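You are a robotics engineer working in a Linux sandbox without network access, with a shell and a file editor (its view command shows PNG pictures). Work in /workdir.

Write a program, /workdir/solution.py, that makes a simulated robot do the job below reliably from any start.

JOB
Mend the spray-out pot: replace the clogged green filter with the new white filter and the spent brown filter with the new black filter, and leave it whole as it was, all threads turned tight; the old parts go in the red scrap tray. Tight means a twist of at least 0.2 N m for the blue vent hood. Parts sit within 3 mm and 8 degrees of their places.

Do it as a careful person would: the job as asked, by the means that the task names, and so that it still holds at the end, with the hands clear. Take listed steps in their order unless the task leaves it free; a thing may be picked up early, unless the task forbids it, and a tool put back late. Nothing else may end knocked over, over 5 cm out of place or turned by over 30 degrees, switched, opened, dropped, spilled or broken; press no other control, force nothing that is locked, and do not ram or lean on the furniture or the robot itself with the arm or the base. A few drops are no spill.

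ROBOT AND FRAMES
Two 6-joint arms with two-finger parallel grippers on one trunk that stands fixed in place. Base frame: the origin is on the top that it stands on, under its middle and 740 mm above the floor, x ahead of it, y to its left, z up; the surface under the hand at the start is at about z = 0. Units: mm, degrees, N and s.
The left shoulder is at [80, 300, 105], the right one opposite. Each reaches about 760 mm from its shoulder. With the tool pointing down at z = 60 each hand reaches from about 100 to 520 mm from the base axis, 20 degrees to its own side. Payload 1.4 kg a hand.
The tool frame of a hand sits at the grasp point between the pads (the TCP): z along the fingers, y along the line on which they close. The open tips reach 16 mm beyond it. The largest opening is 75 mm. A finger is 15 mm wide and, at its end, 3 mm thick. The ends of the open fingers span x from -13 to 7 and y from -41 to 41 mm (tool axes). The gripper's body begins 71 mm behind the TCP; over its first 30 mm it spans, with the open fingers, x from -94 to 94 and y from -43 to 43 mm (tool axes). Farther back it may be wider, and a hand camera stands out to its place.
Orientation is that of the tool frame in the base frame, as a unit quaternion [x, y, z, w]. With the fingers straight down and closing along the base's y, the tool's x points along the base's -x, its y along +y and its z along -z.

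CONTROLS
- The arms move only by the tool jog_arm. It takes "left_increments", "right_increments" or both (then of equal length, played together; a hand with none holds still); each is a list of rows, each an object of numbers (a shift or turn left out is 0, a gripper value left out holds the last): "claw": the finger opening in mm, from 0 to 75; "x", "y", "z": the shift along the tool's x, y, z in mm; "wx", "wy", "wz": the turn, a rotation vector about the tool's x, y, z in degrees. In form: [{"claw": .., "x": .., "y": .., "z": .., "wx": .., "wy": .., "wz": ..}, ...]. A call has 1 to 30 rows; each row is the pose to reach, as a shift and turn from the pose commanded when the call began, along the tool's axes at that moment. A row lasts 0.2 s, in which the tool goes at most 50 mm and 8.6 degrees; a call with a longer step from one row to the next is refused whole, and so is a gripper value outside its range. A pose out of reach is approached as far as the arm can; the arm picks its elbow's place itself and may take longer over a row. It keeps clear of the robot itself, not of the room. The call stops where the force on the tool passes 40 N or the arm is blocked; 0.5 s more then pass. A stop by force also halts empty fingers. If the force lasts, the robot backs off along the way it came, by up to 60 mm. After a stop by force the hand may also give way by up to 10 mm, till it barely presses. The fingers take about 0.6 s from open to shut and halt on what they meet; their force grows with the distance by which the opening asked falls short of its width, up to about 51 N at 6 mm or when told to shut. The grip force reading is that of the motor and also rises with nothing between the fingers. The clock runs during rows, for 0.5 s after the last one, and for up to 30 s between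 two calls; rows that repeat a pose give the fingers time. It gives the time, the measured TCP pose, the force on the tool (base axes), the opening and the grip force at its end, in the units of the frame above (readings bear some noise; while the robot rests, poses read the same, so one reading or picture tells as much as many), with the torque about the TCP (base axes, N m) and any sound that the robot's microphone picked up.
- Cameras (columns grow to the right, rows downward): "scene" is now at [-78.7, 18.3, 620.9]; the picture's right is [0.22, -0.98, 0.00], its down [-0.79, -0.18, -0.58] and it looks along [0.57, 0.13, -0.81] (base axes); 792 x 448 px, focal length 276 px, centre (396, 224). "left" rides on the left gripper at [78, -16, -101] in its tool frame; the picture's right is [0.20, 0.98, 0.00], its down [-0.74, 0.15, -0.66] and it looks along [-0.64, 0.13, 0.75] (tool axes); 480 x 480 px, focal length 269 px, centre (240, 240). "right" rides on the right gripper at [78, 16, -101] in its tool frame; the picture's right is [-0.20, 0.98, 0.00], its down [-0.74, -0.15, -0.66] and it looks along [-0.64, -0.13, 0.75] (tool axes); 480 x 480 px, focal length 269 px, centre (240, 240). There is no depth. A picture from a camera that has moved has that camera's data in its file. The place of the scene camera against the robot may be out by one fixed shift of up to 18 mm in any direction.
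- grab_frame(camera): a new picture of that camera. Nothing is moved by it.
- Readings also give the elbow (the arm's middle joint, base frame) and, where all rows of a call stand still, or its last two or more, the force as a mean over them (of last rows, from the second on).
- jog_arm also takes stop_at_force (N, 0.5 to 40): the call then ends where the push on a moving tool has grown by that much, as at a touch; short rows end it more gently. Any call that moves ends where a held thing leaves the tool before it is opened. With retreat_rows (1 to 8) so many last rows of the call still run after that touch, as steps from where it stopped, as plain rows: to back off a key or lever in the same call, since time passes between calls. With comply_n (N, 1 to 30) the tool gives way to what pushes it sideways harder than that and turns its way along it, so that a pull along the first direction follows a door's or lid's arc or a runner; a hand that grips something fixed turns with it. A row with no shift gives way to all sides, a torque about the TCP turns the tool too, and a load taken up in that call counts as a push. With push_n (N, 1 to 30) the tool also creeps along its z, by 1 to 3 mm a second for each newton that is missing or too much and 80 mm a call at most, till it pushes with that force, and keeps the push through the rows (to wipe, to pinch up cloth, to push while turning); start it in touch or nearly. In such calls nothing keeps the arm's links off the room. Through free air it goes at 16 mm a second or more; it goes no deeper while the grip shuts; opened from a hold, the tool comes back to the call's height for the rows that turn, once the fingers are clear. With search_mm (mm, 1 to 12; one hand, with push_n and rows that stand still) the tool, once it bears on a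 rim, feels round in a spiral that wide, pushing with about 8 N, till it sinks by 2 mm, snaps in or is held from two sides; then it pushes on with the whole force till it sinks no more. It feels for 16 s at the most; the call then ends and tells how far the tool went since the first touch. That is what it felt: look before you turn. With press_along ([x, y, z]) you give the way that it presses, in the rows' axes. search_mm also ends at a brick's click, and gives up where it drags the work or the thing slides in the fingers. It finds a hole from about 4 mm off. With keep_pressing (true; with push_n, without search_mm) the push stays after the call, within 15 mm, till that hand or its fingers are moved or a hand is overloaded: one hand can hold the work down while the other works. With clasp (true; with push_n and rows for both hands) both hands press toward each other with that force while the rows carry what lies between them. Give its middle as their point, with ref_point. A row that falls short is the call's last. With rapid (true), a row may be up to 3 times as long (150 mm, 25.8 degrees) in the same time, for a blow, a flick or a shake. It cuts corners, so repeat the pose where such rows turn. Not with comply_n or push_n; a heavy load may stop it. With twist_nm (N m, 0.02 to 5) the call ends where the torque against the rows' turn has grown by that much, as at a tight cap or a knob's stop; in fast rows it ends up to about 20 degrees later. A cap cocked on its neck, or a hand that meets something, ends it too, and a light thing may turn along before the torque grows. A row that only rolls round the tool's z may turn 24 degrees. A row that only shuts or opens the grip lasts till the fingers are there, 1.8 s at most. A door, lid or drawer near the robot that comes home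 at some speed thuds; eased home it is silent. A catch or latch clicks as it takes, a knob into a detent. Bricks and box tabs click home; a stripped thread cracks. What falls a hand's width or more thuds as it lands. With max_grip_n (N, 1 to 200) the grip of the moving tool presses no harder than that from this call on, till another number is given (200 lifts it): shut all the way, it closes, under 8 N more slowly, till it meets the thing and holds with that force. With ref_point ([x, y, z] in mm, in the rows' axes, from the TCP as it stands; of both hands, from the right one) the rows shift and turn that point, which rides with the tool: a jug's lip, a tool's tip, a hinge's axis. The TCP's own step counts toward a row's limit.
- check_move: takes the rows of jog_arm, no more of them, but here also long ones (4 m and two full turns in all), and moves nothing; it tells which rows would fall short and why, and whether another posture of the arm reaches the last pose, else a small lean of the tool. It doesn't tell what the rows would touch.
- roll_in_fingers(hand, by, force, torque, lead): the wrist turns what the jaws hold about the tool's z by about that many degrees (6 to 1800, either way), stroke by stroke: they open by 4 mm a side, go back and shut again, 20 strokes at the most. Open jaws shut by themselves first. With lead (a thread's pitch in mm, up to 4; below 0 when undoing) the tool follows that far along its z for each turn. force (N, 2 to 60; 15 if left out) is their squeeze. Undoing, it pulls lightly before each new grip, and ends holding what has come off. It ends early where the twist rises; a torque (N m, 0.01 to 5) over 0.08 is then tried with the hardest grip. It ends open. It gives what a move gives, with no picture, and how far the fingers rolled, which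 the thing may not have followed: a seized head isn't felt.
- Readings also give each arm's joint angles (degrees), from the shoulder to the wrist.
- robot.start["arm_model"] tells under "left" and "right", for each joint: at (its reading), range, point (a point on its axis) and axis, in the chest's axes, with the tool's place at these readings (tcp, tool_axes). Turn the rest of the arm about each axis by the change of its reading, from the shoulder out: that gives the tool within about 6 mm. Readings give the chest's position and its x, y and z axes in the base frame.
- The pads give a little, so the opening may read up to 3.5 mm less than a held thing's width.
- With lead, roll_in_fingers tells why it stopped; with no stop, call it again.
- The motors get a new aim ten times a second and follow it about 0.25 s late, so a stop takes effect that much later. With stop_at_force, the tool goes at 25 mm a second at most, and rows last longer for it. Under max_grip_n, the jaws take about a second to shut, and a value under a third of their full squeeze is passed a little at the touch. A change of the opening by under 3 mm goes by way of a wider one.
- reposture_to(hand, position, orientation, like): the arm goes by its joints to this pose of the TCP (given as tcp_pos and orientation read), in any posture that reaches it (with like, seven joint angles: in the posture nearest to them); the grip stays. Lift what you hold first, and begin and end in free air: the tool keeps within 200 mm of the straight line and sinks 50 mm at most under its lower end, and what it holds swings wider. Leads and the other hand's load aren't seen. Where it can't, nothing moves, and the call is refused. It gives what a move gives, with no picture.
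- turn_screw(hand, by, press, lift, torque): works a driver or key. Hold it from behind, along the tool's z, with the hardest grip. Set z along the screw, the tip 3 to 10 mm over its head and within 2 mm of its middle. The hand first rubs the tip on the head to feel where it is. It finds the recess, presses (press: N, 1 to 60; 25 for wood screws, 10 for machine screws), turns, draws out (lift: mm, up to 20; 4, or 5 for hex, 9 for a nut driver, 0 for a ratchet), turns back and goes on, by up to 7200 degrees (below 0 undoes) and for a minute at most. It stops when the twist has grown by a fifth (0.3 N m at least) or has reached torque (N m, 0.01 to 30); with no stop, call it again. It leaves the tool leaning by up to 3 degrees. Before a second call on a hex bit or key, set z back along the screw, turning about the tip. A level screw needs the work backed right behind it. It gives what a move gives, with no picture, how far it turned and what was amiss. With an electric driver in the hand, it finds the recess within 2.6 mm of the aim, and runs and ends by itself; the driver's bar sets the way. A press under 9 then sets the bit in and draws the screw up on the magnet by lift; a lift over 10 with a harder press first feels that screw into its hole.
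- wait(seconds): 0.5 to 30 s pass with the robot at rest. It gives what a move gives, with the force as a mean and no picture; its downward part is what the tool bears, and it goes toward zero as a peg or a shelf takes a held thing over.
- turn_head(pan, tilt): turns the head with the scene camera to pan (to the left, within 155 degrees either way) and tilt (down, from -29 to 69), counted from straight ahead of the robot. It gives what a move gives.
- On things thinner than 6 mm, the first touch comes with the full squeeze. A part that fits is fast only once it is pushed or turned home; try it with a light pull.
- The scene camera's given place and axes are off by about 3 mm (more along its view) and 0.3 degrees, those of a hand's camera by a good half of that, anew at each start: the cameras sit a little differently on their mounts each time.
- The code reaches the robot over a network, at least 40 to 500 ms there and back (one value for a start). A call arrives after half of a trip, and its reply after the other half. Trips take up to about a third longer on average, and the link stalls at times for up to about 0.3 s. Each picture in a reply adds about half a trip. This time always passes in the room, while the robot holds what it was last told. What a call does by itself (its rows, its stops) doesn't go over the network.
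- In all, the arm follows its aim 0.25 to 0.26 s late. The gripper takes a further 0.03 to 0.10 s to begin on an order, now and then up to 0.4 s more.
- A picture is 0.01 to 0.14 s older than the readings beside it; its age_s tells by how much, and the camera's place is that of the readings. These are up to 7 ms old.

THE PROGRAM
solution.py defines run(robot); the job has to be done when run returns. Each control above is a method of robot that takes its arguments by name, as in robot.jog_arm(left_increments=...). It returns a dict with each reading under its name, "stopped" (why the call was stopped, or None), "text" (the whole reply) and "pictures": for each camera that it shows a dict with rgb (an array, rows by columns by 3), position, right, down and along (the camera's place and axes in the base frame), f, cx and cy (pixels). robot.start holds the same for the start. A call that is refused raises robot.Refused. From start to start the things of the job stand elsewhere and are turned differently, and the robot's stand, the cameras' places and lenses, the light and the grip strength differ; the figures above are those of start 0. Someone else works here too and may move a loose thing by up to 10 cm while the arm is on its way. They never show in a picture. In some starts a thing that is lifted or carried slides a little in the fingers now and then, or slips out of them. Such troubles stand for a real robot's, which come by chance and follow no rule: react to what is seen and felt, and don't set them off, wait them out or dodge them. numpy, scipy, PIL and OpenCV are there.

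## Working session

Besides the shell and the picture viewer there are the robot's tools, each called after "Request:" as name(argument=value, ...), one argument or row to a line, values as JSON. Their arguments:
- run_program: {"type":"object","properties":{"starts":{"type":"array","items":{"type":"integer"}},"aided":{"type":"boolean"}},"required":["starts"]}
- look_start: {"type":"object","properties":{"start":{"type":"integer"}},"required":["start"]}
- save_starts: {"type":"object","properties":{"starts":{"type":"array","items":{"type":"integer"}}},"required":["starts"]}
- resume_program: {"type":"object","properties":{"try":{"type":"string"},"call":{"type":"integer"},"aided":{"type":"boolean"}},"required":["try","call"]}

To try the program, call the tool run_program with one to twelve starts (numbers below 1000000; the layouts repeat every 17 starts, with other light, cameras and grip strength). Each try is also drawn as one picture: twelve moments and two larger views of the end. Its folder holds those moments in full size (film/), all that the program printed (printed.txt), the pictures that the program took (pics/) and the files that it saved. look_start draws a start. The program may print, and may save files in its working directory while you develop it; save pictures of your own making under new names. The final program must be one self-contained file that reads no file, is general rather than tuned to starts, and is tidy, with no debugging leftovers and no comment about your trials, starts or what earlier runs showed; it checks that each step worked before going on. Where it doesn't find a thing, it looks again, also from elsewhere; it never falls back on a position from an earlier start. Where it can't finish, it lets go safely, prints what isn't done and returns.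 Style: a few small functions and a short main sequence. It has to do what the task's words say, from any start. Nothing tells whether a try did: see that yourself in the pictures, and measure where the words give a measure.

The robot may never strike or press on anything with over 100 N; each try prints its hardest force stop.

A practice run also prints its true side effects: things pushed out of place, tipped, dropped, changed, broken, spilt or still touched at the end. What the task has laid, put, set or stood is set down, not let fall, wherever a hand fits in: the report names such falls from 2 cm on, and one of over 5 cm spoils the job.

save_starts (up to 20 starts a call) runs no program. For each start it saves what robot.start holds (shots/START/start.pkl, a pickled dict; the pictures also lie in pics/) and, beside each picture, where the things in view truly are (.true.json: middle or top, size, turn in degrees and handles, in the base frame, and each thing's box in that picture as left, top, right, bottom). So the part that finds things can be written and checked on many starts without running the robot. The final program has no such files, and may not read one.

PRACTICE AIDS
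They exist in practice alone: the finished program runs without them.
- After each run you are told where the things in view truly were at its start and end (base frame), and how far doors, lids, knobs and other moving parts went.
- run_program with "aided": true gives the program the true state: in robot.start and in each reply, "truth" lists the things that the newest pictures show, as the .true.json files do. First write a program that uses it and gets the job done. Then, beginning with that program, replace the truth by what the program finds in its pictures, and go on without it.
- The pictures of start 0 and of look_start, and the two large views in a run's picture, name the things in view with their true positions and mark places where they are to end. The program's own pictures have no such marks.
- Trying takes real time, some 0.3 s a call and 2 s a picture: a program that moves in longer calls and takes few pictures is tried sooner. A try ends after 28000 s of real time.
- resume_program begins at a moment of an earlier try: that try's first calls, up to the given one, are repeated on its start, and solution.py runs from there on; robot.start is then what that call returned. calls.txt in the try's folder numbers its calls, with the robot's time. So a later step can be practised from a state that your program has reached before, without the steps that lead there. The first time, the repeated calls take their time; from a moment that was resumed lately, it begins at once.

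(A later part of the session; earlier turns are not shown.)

```bash
cd /workdir; cat src/h_*.py; cat build.sh ll.sh lo.sh ed.py
```

```text
# ---------------------------------------------------------------- steps

UNDO, DO_UP = 1, -1
PUSH, TIGHT = 13, 0.35  # the push keeps the pot from turning along with the hood
RETRIES = np.array([(0, 0, 0), (0, 0, 0), (2.5, 0, 0), (-2.5, 0, 0), (0, 2.5, 0), (0, -2.5, 0)])


def survey(bench):
    """Draw both hands back and note where everything is."""
    for _ in range(2):
        view = bench.head_view()
        for thing in (bench.leaflet, bench.pot, bench.tray, bench.white, bench.black):
            bench.sees(thing, view)
        bench.park(*bench.arms)
    bench.locate(bench.tray, bench.white, bench.black)


def reach_over(bench, part, holds, thing, place, turning=False):
    """Bring a hand above place(), till a look at the thing from there confirms it. Returns arm and heading."""
    for attempt in range(5):
        arm, heading = bench.approach(part, place(), holds, turning)
        if not bench.sees(thing, arm.view()):
            bench.find(thing)
            continue
        if thing is bench.pot:
            arm.calibrate(thing)
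        down = way_down(place(), heading, arm.held, turning)
        cramped = tightness(arm, arm.joints(down), part.opening, bench.obstacles(arm, part)).max() > 1.5
        if apart(arm.pose, down[0]) < 30 and (attempt or not cramped) and arm.can_follow(down):
            arm.ceiling = down[0, 2, 3]
            return arm, heading
    raise Trouble(f'no hand can get at the {thing.name}')


def close_in(arm, thing, place, heading, height, tolerance):
    """Move and look by turns, till the hand is truly so high above place()."""
    for _ in range(3):
        aimed = place()
        stopped = arm.move(tool_for(aimed @ rise(height), heading, arm.held))
        if stopped or not thing.see(arm.view(), CLOSE) or apart(aimed, place()) > 15:
            raise Trouble(f'the {thing.name} is not where it was')
        miss = apart(arm.pose, tool_for(place() @ rise(height), heading, arm.held))
        if miss < tolerance:
            return
    if miss > tolerance + 5:
        raise Trouble(f'the hand does not come to the {thing.name}')


def get_at(bench, part, onward=None):
    """Set open fingers round a part that is to go to an onward place. Returns arm and heading."""
    source = bench.pot if bench.pot.holds(part) else part
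    screwed = source is bench.pot and part is bench.hood
    arm, heading = reach_over(bench, part, list(bench.holds(part, onward)), source, lambda: part.pose, screwed)
    close_in(arm, source, lambda: part.pose, heading, 20, 6)
    close_in(arm, source, lambda: part.pose, heading, 0, 3)
    return arm, heading


def grip(arm, part):
    arm.set_fingers(0, max_grip_n=part.squeeze)
    if abs(arm.gap - 2 * part.radius + 1) > 5:
        raise Trouble(f'the fingers did not close on the {part.name}')


def let_go(arm, opening=75):
    arm.part = None
    arm.set_fingers(opening)
    arm.back_off()


def strokes(bench, arm, heading, way):
    """Grip the hood again and again, and yield the path of each stroke."""
    hood, angles = bench.hood, heading + way * STROKE * np.array([0, 0.5, -0.5])
    seen = []
    for before, angle in zip([heading, *angles], angles):
        arm.follow(tool_for(hood.pose, np.linspace(before, angle, 100), arm.held))
        if not hood.see(arm.view(), CLOSE):
            raise Trouble('the hood is not where it was')
        seen.append([*hood.pose[:3, 3], *turn_of(unspun(hood.pose))])
    # The hood seems to move as the hand goes round it, so the stroke follows a curve through the three looks.
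    sweep = np.linspace(angles[2], angles[1], 101)
    curve = np.vander(sweep, 3) @ np.polyfit(angles, seen, 2)
    path = frame(curve[:, :3], curve[:, 3:]) @ spin(sweep) @ inv(arm.held)
    while True:
        close_in(arm, hood, lambda: hood.pose, sweep[0], 0, 2.5)
        path = frame(tool_for(hood.pose, sweep[0], arm.held)[:3, 3] - path[0, :3, 3]) @ path
        grip(arm, hood)
        yield path
        arm.set_fingers(hood.opening)
        arm.follow(path[norm(path[:, :3, :3] - arm.pose[:3, :3], axis=(1, 2)).argmin() + 1::-1])


def turn_pressing(arm, path, **options):
    arm.press(PUSH)
    return arm.follow(path, turn_pace=4, **arm.pressing(PUSH), **options)


def unscrew(bench):
    """Turn the hood back by well over its two turns, and lift it a little to see that the pot stays."""
    pot, hood = bench.pot, bench.hood
    arm, heading = get_at(bench, hood)
    paths = strokes(bench, arm, heading, UNDO)
    turn_pressing(arm, next(paths))
    for _ in range(8):
        arm.follow(next(paths))
    arm.follow(next(paths)[:51])
    pot.see(arm.view(), CLOSE)
    stood = pot.pose
    pot.parts.remove(hood)
    arm.take(hood, arm.pose @ arm.held)
    arm.move(rise(25) @ arm.pose, 5)
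    if not pot.see(arm.view(), CLOSE) or apart(pot.pose, stood) > 12:
        arm.press(4, 25)
        arm.part = None
        pot.parts.append(hood)
        raise Trouble('the hood is still on its thread')


def pick_up(bench, part, onward):
    arm, _ = get_at(bench, part, onward)
    grip(arm, part)
    bench.lose(part)
    arm.take(part, arm.pose @ arm.held)
    arm.back_off()
    return arm


def put_on_post(bench, arm, part, heading):
    """Aim from just above the post and let the part sink; if it catches, lift it and aim again."""
    pot = bench.pot
    top = POST_HEIGHT - (pot.seat(part) - pot.pose)[2, 3]
    for offset in apply(spin(heading), RETRIES):
        def place():
            return frame(offset) @ pot.seat(part)

        close_in(arm, pot, place, heading, top + 20, 8)
        close_in(arm, pot, place, heading, top + 9, 4)
        arm.move(tool_for(place() @ rise(top + 4), heading, arm.held))
        arm.press(4, top + 4)
        if (arm.pose @ arm.held)[2, 3] < pot.seat(part)[2, 3] + 6:
            return pot.parts.append(part)
    raise Trouble(f'the {part.name} does not go onto the pot')


def put_down(bench, arm, goal):
    part = arm.part
    _, heading = reach_over(bench, part, [(0, arm, arm.held)], goal, lambda: goal.seat(part))
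    if goal is bench.pot:
        put_on_post(bench, arm, part, heading)
    else:
        arm.move(rise(30) @ tool_for(frame(goal.seat(part)[:3, 3]), heading, arm.held))
        arm.press(4, 50)
    part.pose = arm.pose @ arm.held
    let_go(arm, part.opening)
    view = arm.view()
    if not (part.see(view, CLOSE) and goal.see(view, CLOSE) and goal.holds(part)):
        bench.lose(part)
        raise Trouble(f'the {part.name} has not stayed in its place')


def bring(bench, part, goal):
    """Take a part to the pot or the tray."""
    bench.locate(part, goal)
    if not goal.holds(part):
        put_down(bench, pick_up(bench, part, goal.seat(part)), goal)


def scrap(bench, part):
    bring(bench, part, bench.tray)
    bench.tray.keep_clear_of(part)


def take_off_hood(bench):
    bench.locate(bench.hood)
    if bench.pot.holds(bench.hood):
        unscrew(bench)
        free_hands(bench)


def screw_on(bench):
    """Put the hood on, and turn it till two strokes in a row meet the twist and it is seen to be down."""
    hood, pot = bench.hood, bench.pot
    bring(bench, hood, pot)
    arm, heading = get_at(bench, hood)
    stops = 0
    for path in islice(strokes(bench, arm, heading, DO_UP), 13):
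        stops = stops + 1 if turn_pressing(arm, path, twist_nm=TIGHT) else 0
        if stops == 2:
            break
    arm.set_fingers(hood.opening)
    close_in(arm, pot, lambda: hood.pose, heading, 0, 6)
    arm.back_off()
    if stops < 2 or (inv(pot.pose) @ hood.pose)[2, 3] > HOOD_SEAT + 3.5:
        take_off_hood(bench)
        raise Trouble('the hood does not run down its thread')


def free_hands(bench):
    """Set down what a hand holds, and get the fingers clear."""
    for arm in bench.arms:
        if arm.part:
            arm.back_off()
            put_down(bench, arm, bench.free_spot(arm))
        elif not arm.parked:
            let_go(arm)


def clear_away(bench):
    free_hands(bench)
    bench.park(*bench.arms)


def persist(bench, step, *arguments):
    """Try a step till it works, each time with the hands held differently."""
    for attempt, bench.lean in enumerate((20, 20, 28, 12, 34, 20)):
        try:
            if attempt:
                free_hands(bench)
            step(bench, *arguments)
            return True
        except (Trouble, bench.robot.Refused) as trouble:
            print(trouble)
    return False


def run(robot):
    bench = Bench(robot)
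    steps = [('find the things', survey),
             ('take the hood off', take_off_hood),
             ('scrap the brown filter', scrap, bench.brown),
             ('scrap the green filter', scrap, bench.green),
             ('fit the white filter', bring, bench.white, bench.pot),
             ('fit the black filter', bring, bench.black, bench.pot),
             ('screw the hood on tight', screw_on)]
    while steps and persist(bench, *steps[0][1:]):
        steps.pop(0)
    persist(bench, clear_away)
    print('Not done: ' + ', '.join(step[0] for step in steps) if steps else 'The pot is mended.')
#!/bin/bash
# build.sh [final | extra dev file]
cd /workdir
cat src/[a-h]_*.py > solution.py
if [ "$1" != final ]; then cat devtail.py $1 >> solution.py; fi
python -m pyflakes solution.py 2>/dev/null | head; python -c "import ast;ast.parse(open('solution.py').read())"
#!/bin/bash
# ll.sh run [width]: compact log with calls
cat /workdir/runs/$1*/log.txt | sed -E 's/ true \[/ T[/; s/\.0([],])/\1/g; s/ +/ /g; s/claw=None//; s/ real.*//; s/ filter//; s/ r\[[^]]*\]//; s/\[ /[/g; s/, /,/g; s/.push_n./P/' | cut -c1-${2:-130}
#!/bin/bash
# lo.sh run : compact log without calls
grep -v '^  #' /workdir/runs/$1*/log.txt | sed -E 's/ true \[/ T[/; s/\.0([],])/\1/g; s/ +/ /g; s/ real.*//; s/ filter//' | cut -c1-${2:-130}
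def sub(f,a,b):
    f=f if '.' in f else __import__('glob').glob(f'/workdir/src/{f}_*.py')[0]
    s=open(f).read(); assert s.count(a)==1,(f,a,s.count(a)); open(f,'w').write(s.replace(a,b))
def subr(f,a,z,b):
    f=f if '.' in f else __import__('glob').glob(f'/workdir/src/{f}_*.py')[0]
    s=open(f).read(); i=s.index(a); j=s.index(z,i) if z else len(s); open(f,'w').write(s[:i]+b+s[j:])
```

```bash
cd /workdir; cat devtail.py; ls runs | tail -20; cat t_tw.py
```

```text
# ================= DEV TAIL =================
import sys as _sys, time as _time, pickle as _pickle, os as _os, builtins as _bi, traceback as _tb
_sys.path.insert(0, '/workdir')
from dv import overlay as _overlay
np.set_printoptions(precision=1, suppress=True, linewidth=220)
_L = open('log.txt', 'w'); _T0 = _time.time(); _N = {'call': 0, 'view': -1, 'truth': {}}
_os.makedirs('ov', exist_ok=True)
def _log(*a): _bi.print(*a, file=_L, flush=True)
def print(*a): _bi.print(*a); _log('!!!', *a)
def _wrap(owner, name, after=None, before=None):
    f = owner[name] if isinstance(owner, dict) else getattr(owner, name)
    def g(*a, **k):
        if before: before(*a, **k)
        r = f(*a, **k)
        if after: after(r, *a, **k)
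        return r
    if isinstance(owner, dict): owner[name] = g
    else: setattr(owner, name, g)
class _Robot:
    def __init__(s, r): s.r = r; s.start = r.start; s.Refused = r.Refused
    def __getattr__(s, n):
        f = getattr(s.r, n)
        def g(**k):
            _N['call'] += 1; r = f(**k); _N['text'] = r.get('text')
            for t in r.get('truth') or []: _N['truth'][t['name']] = t
            return r
        return g
def _pp(p): return 'None' if p is None else f"{p[:3,3]} t{turn_of(unspun(p))[:2]} h{heading_of(p[:,0]):.0f}"
def _sent(arm, poses, claws, o, r):
    R = arm.reply; h = arm.side
    _log(f"  #{_N['call']} t{R['t']:.0f} {h[0]} n{len(poses)} claw={claws} { {k:v for k,v in o.items() if k!='press_along'} or ''} p{arm.pose[:3,3]} e{arm.pose[:3,3]-poses[-1][:3,3]} r{turn_of(arm.pose@inv(poses[-1]))} F{R[h+'_wrist_force']} T{R[h+'_ft_torque']} g{arm.gap}", R['stopped'] or r or '')
    extra = [l for l in R['text'].split('\n') if not l.startswith(('t:', 'left_', 'right_', 'chest', 'head pan', 'truth', 'left joints', 'right joints', 'stopped in')) and l.strip()]
    if extra: _log('      TEXT', ' | '.join(extra)[:400])
    if r == 'fell short' or R['stopped']: _log('      STOP', r, R['stopped'])
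_send = Arm.send
def _send2(arm, poses, claw=None, **o):
    r = None
    try: r = _send(arm, poses, claw, **o); return r
    finally: _sent(arm, poses, claw, o, r)
Arm.send = _send2
def _checked(r, arm, poses):
    if not r: _log(f"    check {arm.side} no: {poses[-1][:3,3]} lean {angle_between(poses[-1][:3,2], -UP):.0f} rel {(heading_of(-poses[-1][:,0]) - heading_of(poses[-1][:3,3]-arm.base) + 180) % 360 - 180:.0f} n{len(poses)}", _N['text'][_N['text'].find('(row'):][:90])
_wrap(Arm, 'can_follow', _checked)
_wrap(Arm, 'calibrate', lambda r, arm, pot: _log(f"    slack {arm.side} {arm.slack} pot {_pp(pot.pose)}"))
def _viewed(r, v, pic, shift=np.eye(4)):
    _N['view'] += 1; v.n = _N['view']; v.items = []; v.txt = f'{v.n} '; v.pic = pic; v.shift = shift
_wrap(View, '__init__', _viewed)
_TN = {'hood': 'blue vent hood', 'pot': 'spray-out pot', 'green filter': 'clogged green filter', 'brown filter': 'spent brown filter', 'scrap tray': 'red scrap tray'}
def _note(v, th, pose, m, tag=''):
    t = _N['truth'].get(_TN.get(th.name, th.name)); e = ''
    if t and 'centre' in t: e = f"true {t['centre']} yaw {t['yaw']} tilt {t['tilt']}"
    if isinstance(th, Filter) and pose is not None: e += f" tones {np.round(100*th.tones_at(v,pose))} rim {100*th.tones_at(v,pose,22)[0]:.0f}"
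    _log(f"    v{v.n} #{_N['call']} {tag}{th.name} m={m:.2f} {_pp(pose)} {e}")
    sh = getattr(th, 'shape', None)
    if isinstance(th, Pot): sh = HOODED_POT if th.holds(th.hood) else OPEN_POTS[len(th.parts)]
    if isinstance(th, Leaflet): sh = LEAFLET
    if isinstance(th, Tray): sh = Shape(lines=chain([(85,70,20),(-85,70,20),(-85,-70,20),(85,-70,20),(85,70,20)], ANY))
    if sh is not None and pose is not None: v.items.append((sh, pose))
    v.txt += f"{tag}{th.name[:5]} {m:.2f} "
    cv2.imwrite(f'ov/{v.n:03d}.jpg', _overlay(v, v.items, 2, text=v.txt), [cv2.IMWRITE_JPEG_QUALITY, 85])
    _pickle.dump(dict(pic=v.pic, shift=v.shift, free=np.packbits(v.free), items=[p for _, p in v.items], txt=v.txt, truth=dict(_N['truth'])), open(f'ov/{v.n:03d}.pkl', 'wb'))
def _bo(r, scored):
    if isinstance(r[1], np.ndarray): _N['m'] = r[0]; _N['p'] = r[1]
_wrap(globals(), 'best_of', _bo)
_depth = [0]
def _see(cls):
    f = cls.__dict__['see']
    def g(s, v, radius):
        _N['m'] = -1; _depth[0] += 1
        try: r = f(s, v, radius)
        finally: _depth[0] -= 1
        if not (cls is Thing and isinstance(s, Pot)): _note(v, s, s.pose if r else None, _N['m'], '' if r else 'NO ')
        return r
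    cls.see = g
for _c in (Thing, Pot, Tray): _see(_c)
def _near(r, s, v, pose, radius):
    if _depth[0] == 0 and r[1] is not None: _note(v, s, r[1] if r[1] is not None else _N['p'], r[0], 'held ')
for _c in (Filter, Hood): _wrap(_c, 'near', _near)
_wrap(Arm, 'take', lambda r, arm, part, pose: _log(f"    held {part.name} at {apply(arm.held, part.grip_height*UP)-GRIP_POINT} lean {angle_between(arm.held[:3,2],-UP):.1f} side {arm.held[1,2]*57.3:.1f}"))
for _n in [n for n in ('survey','bring','pick_up','put_down','put_on_post','screw_on','unscrew','free_hands','take_off_hood') if n in globals()]:
    _wrap(globals(), _n, before=lambda *a, _n=_n, **k: _log(f"== {_n} {[x.name for x in a if hasattr(x,'name')]} #{_N['call']} real {_time.time()-_T0:.0f}s cpu {_time.process_time():.0f}s"))
_wrap(Bench, 'approach', lambda r, b, part, place, *a: _log(f"   approach {r[0].side} lean {np.degrees(np.arcsin(-r[0].held[0,2])):.0f} heading {r[1]:.0f} rel {r[1] - heading_of(place[:3,3] - r[0].base):.0f} to {place[:3,3]}"))
_run = run
def run(robot):
    try: globals().get('dev_run', _run)(_Robot(robot))
    except Exception: _log(_tb.format_exc()); raise
    _log(f"end real {_time.time()-_T0:.0f}s cpu {_time.process_time():.0f}s")
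def _resumed(robot, on_pot, base=None):
    """a bench for a resumed try"""
    s = dict(robot.wait(seconds=0.5)); s['pictures'] = {c: robot.grab_frame(camera=c)['pictures'][c] for c in ('left', 'right', 'scene')}
    robot.start = s
    b = Bench(robot)
    if base is not None:
        class _R: start = _pickle.load(open(f'/workdir/shots/{base}/start.pkl', 'rb'))
        for a in b.arms: a.camera_shift = Arm(_R, a.side).camera_shift
    b.pot.parts = [getattr(b, n) for n in on_pot]
    return b
011_start0
012_start0
013_start0
014_start13
014_start14
014_start16
014_start2
015_start13
016_start11
016_start13
016_start16
016_start2
017_start13
017_start16
017_start2
017_start3
017_start4
017_start5
017_start6
017_start7
import re,sys,glob
for f in sorted(sum([glob.glob(f'runs/{a}*/log.txt') for a in sys.argv[1:]],[])):
    L=open(f).read().split('\n'); out=[]; last=None; tot=0; pend=None; pot=[]; on=False
    for l in L:
        if l.startswith('== put_on_post') and 'hood' in l: tot=0; last=None; out.append('\n    ')
        m=re.search(r' (hood|pot) m=.*true \[([^\]]*)\] yaw (\S+) tilt (\S+)',l)
        if m and m[1]=='pot':
            y=round(float(m[3]))
            if not pot or pot[-1]!=y: pot.append(y)
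        if m and m[1]=='hood' and 'held' not in l:
            y=float(m[3]); z=float(m[2].split(',')[2])
            if pend is not None and last is not None:
                d=(last-y+90)%360-90; tot+=d; out.append(f'{tot:.0f}{pend}'); pend=None
            last=y
        if 'twist_nm' in l:
            s=re.search(r'stopped in row (\d+)',l); T=re.search(r'T\[([^\]]*)\]',l)[1].split(',')[2]
            pend=f'(r{s[1]}{T})' if s else ''
        if l.startswith('!!!'): out.append('!')
    print(f.split('/')[1],'pot',pot,' '.join(out))
```

```bash
cd /workdir; ./ll.sh 017_start6 150 | wc -l; ./ll.sh 017_start6 150 | sed -n 1,110p
```

```text
868
== survey [] #0
 v2 #1 leaflet m=0.91 [431.2 -46.9 7.9] t[0. 0.] h4 
 v2 #1 hood m=0.78 [212.7 -127.2 101.1] t[-1.7 -1. ] h32 T[208,-122,121] yaw -80.0 tilt 0
 v2 #1 pot m=0.55 [212.6 -127. 105.3] t[-0.2 0.1] h-82 T[202,-85,71] yaw -80.0 tilt 0
 v2 #1 scrap tray m=-1.00 [270. -310. 0.] t[0. 0.] h-60 T[266,-305,11] yaw -60.0 tilt 0
 v2 #1 white m=0.78 [203.4 105.6 5.3] t[15.2 -4.2] h-1 T[199,104,13] yaw -82.0 tilt 15 tones [43. -2. 5.] rim 19
 v2 #1 black m=0.56 [341.4 11.9 5.9] t[-0.2 1.1] h-0 T[340,14,8] yaw 60.0 tilt 0 tones [-102. -1. 5.] rim -40
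 #2 t17 l n6  p[269.1 300.6 209.6] e[-0.9 0.6 -0.4] F[1.3,-1.2,2.7] T[-0.03,0.06,0.02] g74.9 
 #3 t19 r n10  p[272.5 -300.6 210.8] e[2.5 -0.6 0.8] F[1.6,-0.2,1.8] T[0.04,-0.05,0.04] g74.9 
 v3 #4 leaflet m=0.91 [430.4 -47. 8.2] t[0.1 0.1] h4 
 v3 #4 hood m=0.79 [210.8 -126.1 104.1] t[-1.3 -0.9] h33 T[208,-122,121] yaw -80.0 tilt 0
 v3 #4 pot m=0.63 [210.7 -125.9 109.4] t[0.1 0. ] h-82 T[202,-85,71] yaw -80.0 tilt 0
 v3 #4 scrap tray m=-1.00 [270. -310. 0.] t[0. 0.] h-60 T[266,-305,11] yaw -60.0 tilt 0
 v3 #4 white m=0.79 [203.6 105.2 5.8] t[14. -5.6] h-2 T[199,104,13] yaw -82.0 tilt 15 tones [59. -4. 6.] rim 33
 v3 #4 black m=0.55 [338.8 11.8 9.4] t[0.1 2. ] h-0 T[340,14,8] yaw 60.0 tilt 0 tones [-84. -0. 11.] rim -22
== take_off_hood [] #4
== unscrew [] #4
 #6 t27 r n9 claw=75 p[207.1 -126.6 205.6] e[-1. 0.9 -1.2] F[0.2,-0.8,-2.2] T[0.04,-0.07,0.04] g74.9 
 approach right lean 20 heading 49 rel 0 to [210.8 -126.1 104.1]
 v4 #7 hood m=0.66 [200.3 -119.6 98.6] t[1.3 2.8] h31 T[208,-122,121] yaw -80.0 tilt 0
 v4 #7 pot m=0.62 [200.6 -119.6 106.1] t[1.8 2.5] h-83 T[202,-85,71] yaw -80.0 tilt 0
 slack right [-0. -0. 0.1 -0.2 2.4 -0.8] pot [210.4 -126.4 106.1] t[0.3 0.5] h-83
 #9 t29 r n4  p[207.9 -130.1 159.4] e[-1.2 -1.3 0.1] F[0.6,-0.9,1.3] T[-0.07,0.03,0.01] g74.9 
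 v5 #10 hood m=0.70 [210.4 -126.4 98.7] t[0.1 0.5] h31 T[208,-122,121] yaw -80.0 tilt 0
 v5 #10 pot m=0.55 [210.4 -126.3 106.5] t[0.4 0.6] h-82 T[202,-85,71] yaw -80.0 tilt 0
 #11 t31 r n2  p[209.6 -129. 138.9] e[0.8 -0.2 -0.6] F[0.1,1.2,1.8] T[-0.07,0.03,-0.07] g74.9 
 v6 #12 hood m=0.68 [210.7 -126.7 99. ] t[0.2 0.6] h31 T[208,-122,121] yaw -80.0 tilt 0
 v6 #12 pot m=0.58 [210.7 -126.6 106.9] t[0.4 0.6] h-82 T[202,-85,71] yaw -80.0 tilt 0
 #13 t32 r n1  p[209.3 -128.9 139.2] e[0.2 0.3 -0.6] F[0.6,1.6,-0.6] T[-0.04,-0.02,-0.01] g74.9 
 v7 #14 hood m=0.67 [210.5 -126.7 99.2] t[0.2 0.6] h31 T[208,-122,121] yaw -80.0 tilt 0
 #15 t35 r n8  p[211.2 -129.4 140.9] e[0. 0.4 1. ] F[-2.6,-1.4,-3.2] T[-0.01,0.01,-0.07] g74.9 
 v8 #16 hood m=0.60 [210. -127.6 98.7] t[-0.1 0.8] h31 T[208,-122,121] yaw -80.0 tilt 0
 #17 t39 r n15  p[206.7 -127.1 140.3] e[-0.8 0.6 0.8] F[-0.6,-2.7,-1.9] T[0.03,-0.02,0.04] g74.9 
 v9 #18 hood m=0.63 [211. -126.1 98.9] t[-0.1 0.2] h31 T[208,-122,121] yaw -80.0 tilt 0
 #19 t40 r n1  p[207.8 -125.6 140.2] e[-0.3 0.7 0.6] F[-0.5,-2.6,-1.8] T[0.04,0.01,0.02] g74.9 
 v10 #20 hood m=0.63 [210.7 -126.3 98.9] t[-0.1 0.3] h31 T[208,-122,121] yaw -80.0 tilt 0
 #21 t42 r n2 claw=0 {'max_grip_n': 35} p[208.2 -126.6 139.8] e[0.4 -1. -0.5] F[0.2,-1.3,-0.7] T[0.31,0.04,0.01] g57.1 
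 #22 t43 r n5  {P: 13} p[208.3 -126.8 138.9] e[0.1 -0.2 -0.9] F[-2.8,-3.2,12.4] T[0.13,-0.23,-0.11] g57.1 
 #23 t48 r n23  {P: 13} p[211.5 -130.6 137.6] e[0.9 0.2 -1.9] F[-3.2,-1.8,17.2] T[-0.19,-0.11,-0.08] g57.1 
 #24 t49 r n2 claw=75 p[209.2 -129.1 137.4] e[-2.3 1.5 -4.2] F[-0.7,-1.1,-1.9] T[0.01,0,0] g74.9 
 #25 t53 r n16  p[209.1 -127.1 139.6] e[1.2 -0.6 -0. ] F[-1,-2.5,-2] T[0.02,0.01,0.03] g74.9 
 #26 t54 r n1  p[208.6 -125.8 139.5] e[0.7 0.7 -0.2] F[-0.4,-2.5,-1.5] T[0.02,-0.03,0.05] g74.9 
 v11 #27 hood m=0.62 [211.1 -126.5 99.6] t[-0.1 0.2] h30 T[208,-122,122] yaw 9.0 tilt 0
 #28 t56 r n2 claw=0 {'max_grip_n': 35} p[208.3 -126.5 139.6] e[-0.3 -0.7 0.1] F[-0.1,0.5,0.4] T[-0.03,-0.02,0] g56.8 
 #29 t60 r n16  p[211.5 -133.7 140.2] e[0.6 -2.7 0. ] F[-3.9,-0.4,-3.7] T[-0.12,-0.47,-0.06] g56.8 
 #30 t61 r n2 claw=75 p[210.5 -132.4 140.2] e[-1. 1.3 0.1] F[-2.4,-1.2,-0.7] T[-0.02,-0.08,0.05] g74.6 
 #31 t65 r n16  p[208.4 -125. 140.9] e[0.2 1.7 0.6] F[-0.3,-1.4,-2.8] T[0.04,0.02,0.06] g74.6 
 #32 t66 r n1  p[208.3 -125.9 139.8] e[0.1 0.8 -0.5] F[0.5,1.3,0.2] T[0,0,0] g74.6 
 v12 #33 hood m=0.66 [210.4 -130.1 100.4] t[-0.1 0.2] h30 T[207,-125,123] yaw 99.0 tilt 0
 #34 t67 r n1  p[207.8 -129.6 141.2] e[0.3 0.7 0.1] F[0.3,2.6,1.2] T[0.05,-0.04,0.03] g74.6 
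 v13 #35 hood m=0.63 [210.9 -130.5 100.6] t[-0. 0.2] h30 T[207,-125,123] yaw 99.0 tilt 0
 #36 t69 r n2 claw=0 {'max_grip_n': 35} p[207.7 -130.8 141.1] e[-0. -1.2 -0.1] F[0,2.9,5.8] T[-0.51,0.03,-0.03] g57.1 
 #37 t73 r n16  p[211. -136.6 142. ] e[0.3 -1.5 1. ] F[-4.7,-2.2,1.2] T[0.13,-0.54,-0.09] g57.1 
 #38 t74 r n2 claw=75 p[208.3 -135.8 142.2] e[-2.7 0.7 0.1] F[0,-0.4,1.6] T[-0.03,0.04,-0.01] g74.9 
 #39 t78 r n16  p[209.9 -130.2 140.1] e[1.9 0.5 -1.2] F[-0.7,-2,-1.8] T[0.02,0,0.07] g74.9 
 #40 t79 r n1  p[208.6 -130.6 141. ] e[0.6 0.1 -0.3] F[-0.9,-1.9,-2.3] T[0.01,-0.02,0.02] g74.9 
 v14 #41 hood m=0.65 [209.4 -132.4 101.2] t[-0.1 0.1] h30 T[207,-128,124] yaw -171.0 tilt 0
 #42 t80 r n1  p[206. -132.8 142. ] e[-0.4 -0.3 0.1] F[1.8,-0.3,-1.1] T[0.02,0.03,-0.02] g74.9 
 v15 #43 hood m=0.64 [209.2 -132.2 101.2] t[0.1 0.2] h30 T[207,-128,124] yaw -171.0 tilt 0
 #44 t82 r n2 claw=0 {'max_grip_n': 35} p[205.7 -132.8 142.1] e[-0.4 0. 0.1] F[-0.1,-0.1,-0.2] T[-0.02,0.04,0.04] g56.8 
 #45 t86 r n16  p[209.9 -137.6 142.6] e[1. -0.8 0.9] F[-3.4,-1.1,-1.3] T[0.04,-0.49,-0.09] g56.8 
 #46 t87 r n2 claw=75 p[208.4 -137.2 142.3] e[-1.5 0.3 -0.3] F[0.7,0.1,1] T[-0.03,-0.01,-0.01] g74.6 
 #47 t91 r n16  p[206.7 -131.7 141.5] e[0.5 0.8 -0.4] F[-0.8,-3,-2] T[-0.01,0.03,0.08] g74.6 
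 #48 t92 r n1  p[206.7 -131.9 141.2] e[0.5 0.6 -0.7] F[-1.2,-2.6,-1.3] T[0.06,0.01,0.01] g74.6 
 v16 #49 hood m=0.66 [209.5 -132.4 101.9] t[-0.1 0.1] h29 T[207,-128,124] yaw -82.0 tilt 0
 #50 t94 r n2 claw=0 {'max_grip_n': 35} p[206.5 -132.6 141.9] e[-0.2 -0.8 0.7] F[3.1,1.9,1.5] T[0.04,0.12,0.05] g57.1 
 #51 t98 r n16  p[210.7 -138.8 142.6] e[1.5 -1.9 0.2] F[-2.8,-2.8,-0.2] T[0.31,-0.33,-0.11] g57.1 
 #52 t99 r n2 claw=75 p[210. -137.8 142.7] e[-0.7 1. 0.1] F[-0.4,-0.9,0.4] T[-0.04,0,-0.01] g74.9 
 #53 t103 r n16  p[205.9 -131.6 142.7] e[-0.6 1. 0.1] F[-0.9,-0.4,-0.1] T[0.01,0.02,-0.02] g74.9 
 #54 t104 r n1  p[206.8 -132.8 142.6] e[0.3 -0.2 0. ] F[-1,-2.7,-2] T[0,-0.03,0.03] g74.9 
 v17 #55 hood m=0.66 [208.9 -134.8 102.4] t[-0.1 0.2] h29 T[206,-131,125] yaw 8.0 tilt 0
 #56 t106 r n2 claw=0 {'max_grip_n': 35} p[206.7 -134.9 142.3] e[-0.1 -2.1 -0.3] F[1.1,0.3,0.8] T[0.06,0.03,-0.01] g56.8 
 #57 t110 r n16  p[209.4 -140.7 142.9] e[0.7 -1.3 -0. ] F[-5.3,-0.4,1.7] T[-0.09,-0.62,-0.07] g56.8 
 #58 t111 r n2 claw=75 p[208.3 -139.2 142.7] e[-1.1 1.5 -0.2] F[-0.9,0,-1.9] T[-0.08,0.01,-0.03] g74.6 
 #59 t114 r n16  p[206.2 -132.3 144.3] e[0.2 2.7 1.2] F[-0.5,-1.7,-1.8] T[0.08,0.02,0.04] g74.6 
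 #60 t115 r n1  p[205.9 -134.5 142.9] e[-0.1 0.5 -0.2] F[-1.2,-2.1,-2.1] T[0.01,0.02,0.07] g74.6 
 v18 #61 hood m=0.67 [208.3 -137.3 103.5] t[-0.1 0.1] h29 T[206,-133,126] yaw 98.0 tilt 0
 #62 t116 r n1  p[205.8 -136.5 143.9] e[0.4 0.9 -0.3] F[-0.6,1.4,1.3] T[0.03,-0.01,-0.01] g74.6 
 v19 #63 hood m=0.65 [209.2 -138.2 103.5] t[-0.1 0.1] h29 T[206,-133,126] yaw 98.0 tilt 0
 #64 t118 r n2 claw=0 {'max_grip_n': 35} p[206.3 -138.1 144.2] e[0.5 -1.6 0.2] F[-0.9,-0.4,-0.5] T[0.2,0.02,0.03] g57.1 
 #65 t122 r n16  p[209. -144.1 144.4] e[0.1 -1.4 0.4] F[-3.7,-1.9,2.4] T[0.21,-0.47,-0.06] g57.1 
 #66 t123 r n2 claw=75 p[208.2 -143.9 143.4] e[-0.8 0.2 -1. ] F[-0.5,0.3,1.3] T[-0.04,-0.01,-0.04] g74.9 
 #67 t127 r n16  p[206. -136.2 144.1] e[-0.2 2.1 -0.1] F[-0.6,-2.6,-1.8] T[0.01,-0.01,0.06] g74.9 
 #68 t128 r n1  p[205.8 -138.6 144.4] e[-0.5 -0.2 0.2] F[-0.4,-1,-2.8] T[0.03,-0.03,0.03] g74.9 
 v20 #69 hood m=0.66 [208.8 -140.5 104.2] t[-0.1 0.1] h30 T[206,-135,126] yaw -171.0 tilt 0
 #70 t130 r n2 claw=0 {'max_grip_n': 35} p[206.7 -139.9 144.4] e[0.9 -1.4 0. ] F[-1,-0.7,-0.7] T[0,0.02,-0.01] g56.8 
 #71 t134 r n16  p[209.3 -146.5 145.1] e[0.7 -1.5 0.4] F[-4,-2.6,0.7] T[0.18,-0.49,-0.14] g56.8 
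 #72 t135 r n2 claw=75 p[208.5 -145.8 144.8] e[-0.8 0.7 -0.3] F[0.2,0,-0.1] T[-0.06,-0.02,-0.02] g74.6 
 #73 t139 r n16  p[205.4 -139.1 144.3] e[-0.5 1.6 -0.6] F[-0.2,-3.1,-2.9] T[0.08,-0.03,0.03] g74.6 
 #74 t139 r n1  p[205.3 -139.9 144.9] e[-0.6 0.7 0. ] F[1.5,0.6,-0.8] T[0.03,0.02,0.03] g74.6 
 v21 #75 hood m=0.67 [208.1 -143.9 105.1] t[0. 0.1] h30 T[205,-139,127] yaw -81.0 tilt 0
 #76 t140 r n1  p[205.9 -143.9 145.8] e[0.8 0.2 0. ] F[-0.7,-1.4,-2.6] T[0.08,0.02,0] g74.6 
 v22 #77 hood m=0.64 [208.8 -144.6 104.8] t[0. 0.1] h30 T[205,-139,127] yaw -81.0 tilt 0
 #78 t142 r n2 claw=0 {'max_grip_n': 35} p[206.6 -144.9 146.6] e[0.7 -0.9 0.8] F[-2.1,1.5,-0.1] T[-0.31,-0.24,-0.04] g57.1 
 #79 t146 r n16  p[209. -148.2 146.4] e[0.4 1. 1.1] F[-3.2,-0.8,1] T[-0.01,-0.14,-0.07] g57.1 
 #80 t147 r n2 claw=75 p[208.3 -149.4 145.8] e[-0.6 -1.2 -0.6] F[0.2,1.5,1.8] T[0.03,-0.01,-0.02] g74.9 
 #81 t151 r n16  p[205.7 -144.7 144.7] e[-0.2 0.1 -0.8] F[0.2,-2.1,-2.4] T[0.05,-0.02,0.07] g74.9 
 #82 t152 r n1  p[206.1 -144.9 146.1] e[0.2 -0. 0.6] F[0.4,-0.7,-0.2] T[0.05,0,0.01] g74.9 
 v23 #83 hood m=0.64 [208.6 -144.5 104.9] t[0. 0.2] h30 T[206,-140,127] yaw 9.0 tilt 0
 #84 t154 r n2 claw=0 {'max_grip_n': 35} p[206.4 -145. 146.4] e[0.3 -0.1 0.3] F[-0.3,-0.2,-0.7] T[0.01,0.05,0] g56.8 
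 #85 t156 r n8  p[206.9 -147.5 146. ] e[0.2 0.2 0.1] F[0.1,2.2,4.8] T[-0.09,-0.1,-0.08] g56.8 
 v24 #86 hood m=0.75 [207.4 -144.9 104.6] t[0.5 0.8] h30 T[205,-140,127] yaw 53.0 tilt 0
 v24 #86 pot m=0.50 [207.3 -144.8 107.1] t[0.2 0.7] h-62 T[187,-107,71] yaw -60.0 tilt 0
 held hood at [-0. -0. 0.] lean 20.0 side -0.0
 #87 t159 r n6  p[207.2 -147.5 169.2] e[0.3 -0.1 -1.8] F[-0.9,-0.9,-2.2] T[0,-0.05,-0.03] g56.8 
 v25 #88 held hood m=0.71 [208. -145. 128.] t[0.4 0.8] h30 T[206,-140,151] yaw 53.0 tilt 0
 held hood at [0.5 0.6 0.3] lean 20.0 side -0.5
 v25 #88 pot m=0.59 [208.7 -143.2 105.7] t[0.6 0.3] h-58 T[187,-107,71] yaw -60.0 tilt 0
== free_hands [] #88
 #89 t161 r n5  p[207.6 -148.1 201.9] e[0.4 -0.5 0.6] F[-2.1,-1.3,-3.6] T[0.03,-0.06,-0.05] g56.8 
```

```bash
cd /workdir; python t_tw.py 017; ./ll.sh 017_start4 150 | grep -n "screw_on\|!!!\|unscrew\|take_off"
```

```text
017_start13 pot [-37] ! 
     88 178 267 356 445 534 623 711 720(r4 -0.15) 721(r3 -0.09) !
017_start16 pot [-68, -67, -69] ! 
     90 179 268 357 447 536 624 711 721(r4 0.01) 721(r3 -0.17) !
017_start2 pot [-165, -161, -159, -171] 
     88 177 266 356 445 535 625 706(r22 0.05) 732(r9 -0.05) !
017_start3 pot [-117, -114] 
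     88 177 266 355 444 533 622 709 720(r4 -0.02) 719(r3 -0.28) !
017_start4 pot [-93, -89, -50, -51] 
     91 181 183(r3 0.07) 185(r3 -0.08) ! 
     89 178 268 356 445 533 622 708 722(r5 0.02) 722(r2 -0.01) !
017_start5 pot [-86, -85] ! 
     89 178 267 356 445 535 623 711 716(r3 -0.27) 719(r3 -0.31) !
017_start6 pot [-80, -60] ! ! 
     ! 
     92 95(r3 -0.11) 98(r3 -0.05) ! 
     89 179 267 356 445 533 622 709 721(r5 -0.13) 721(r3 -0.11) !
017_start7 pot [-87, -81] 
     89 179 268 358 446 536 624 711 720(r4 -0.05) 718(r3 -0.29) !
16:== take_off_hood [] #4
17:== unscrew [] #4
238:== screw_on [] #180
343:== take_off_hood [] #259
344:== unscrew [] #259
448:!!! the hood does not run down its thread
451:== screw_on [] #355
584:!!! The pot is mended.
```

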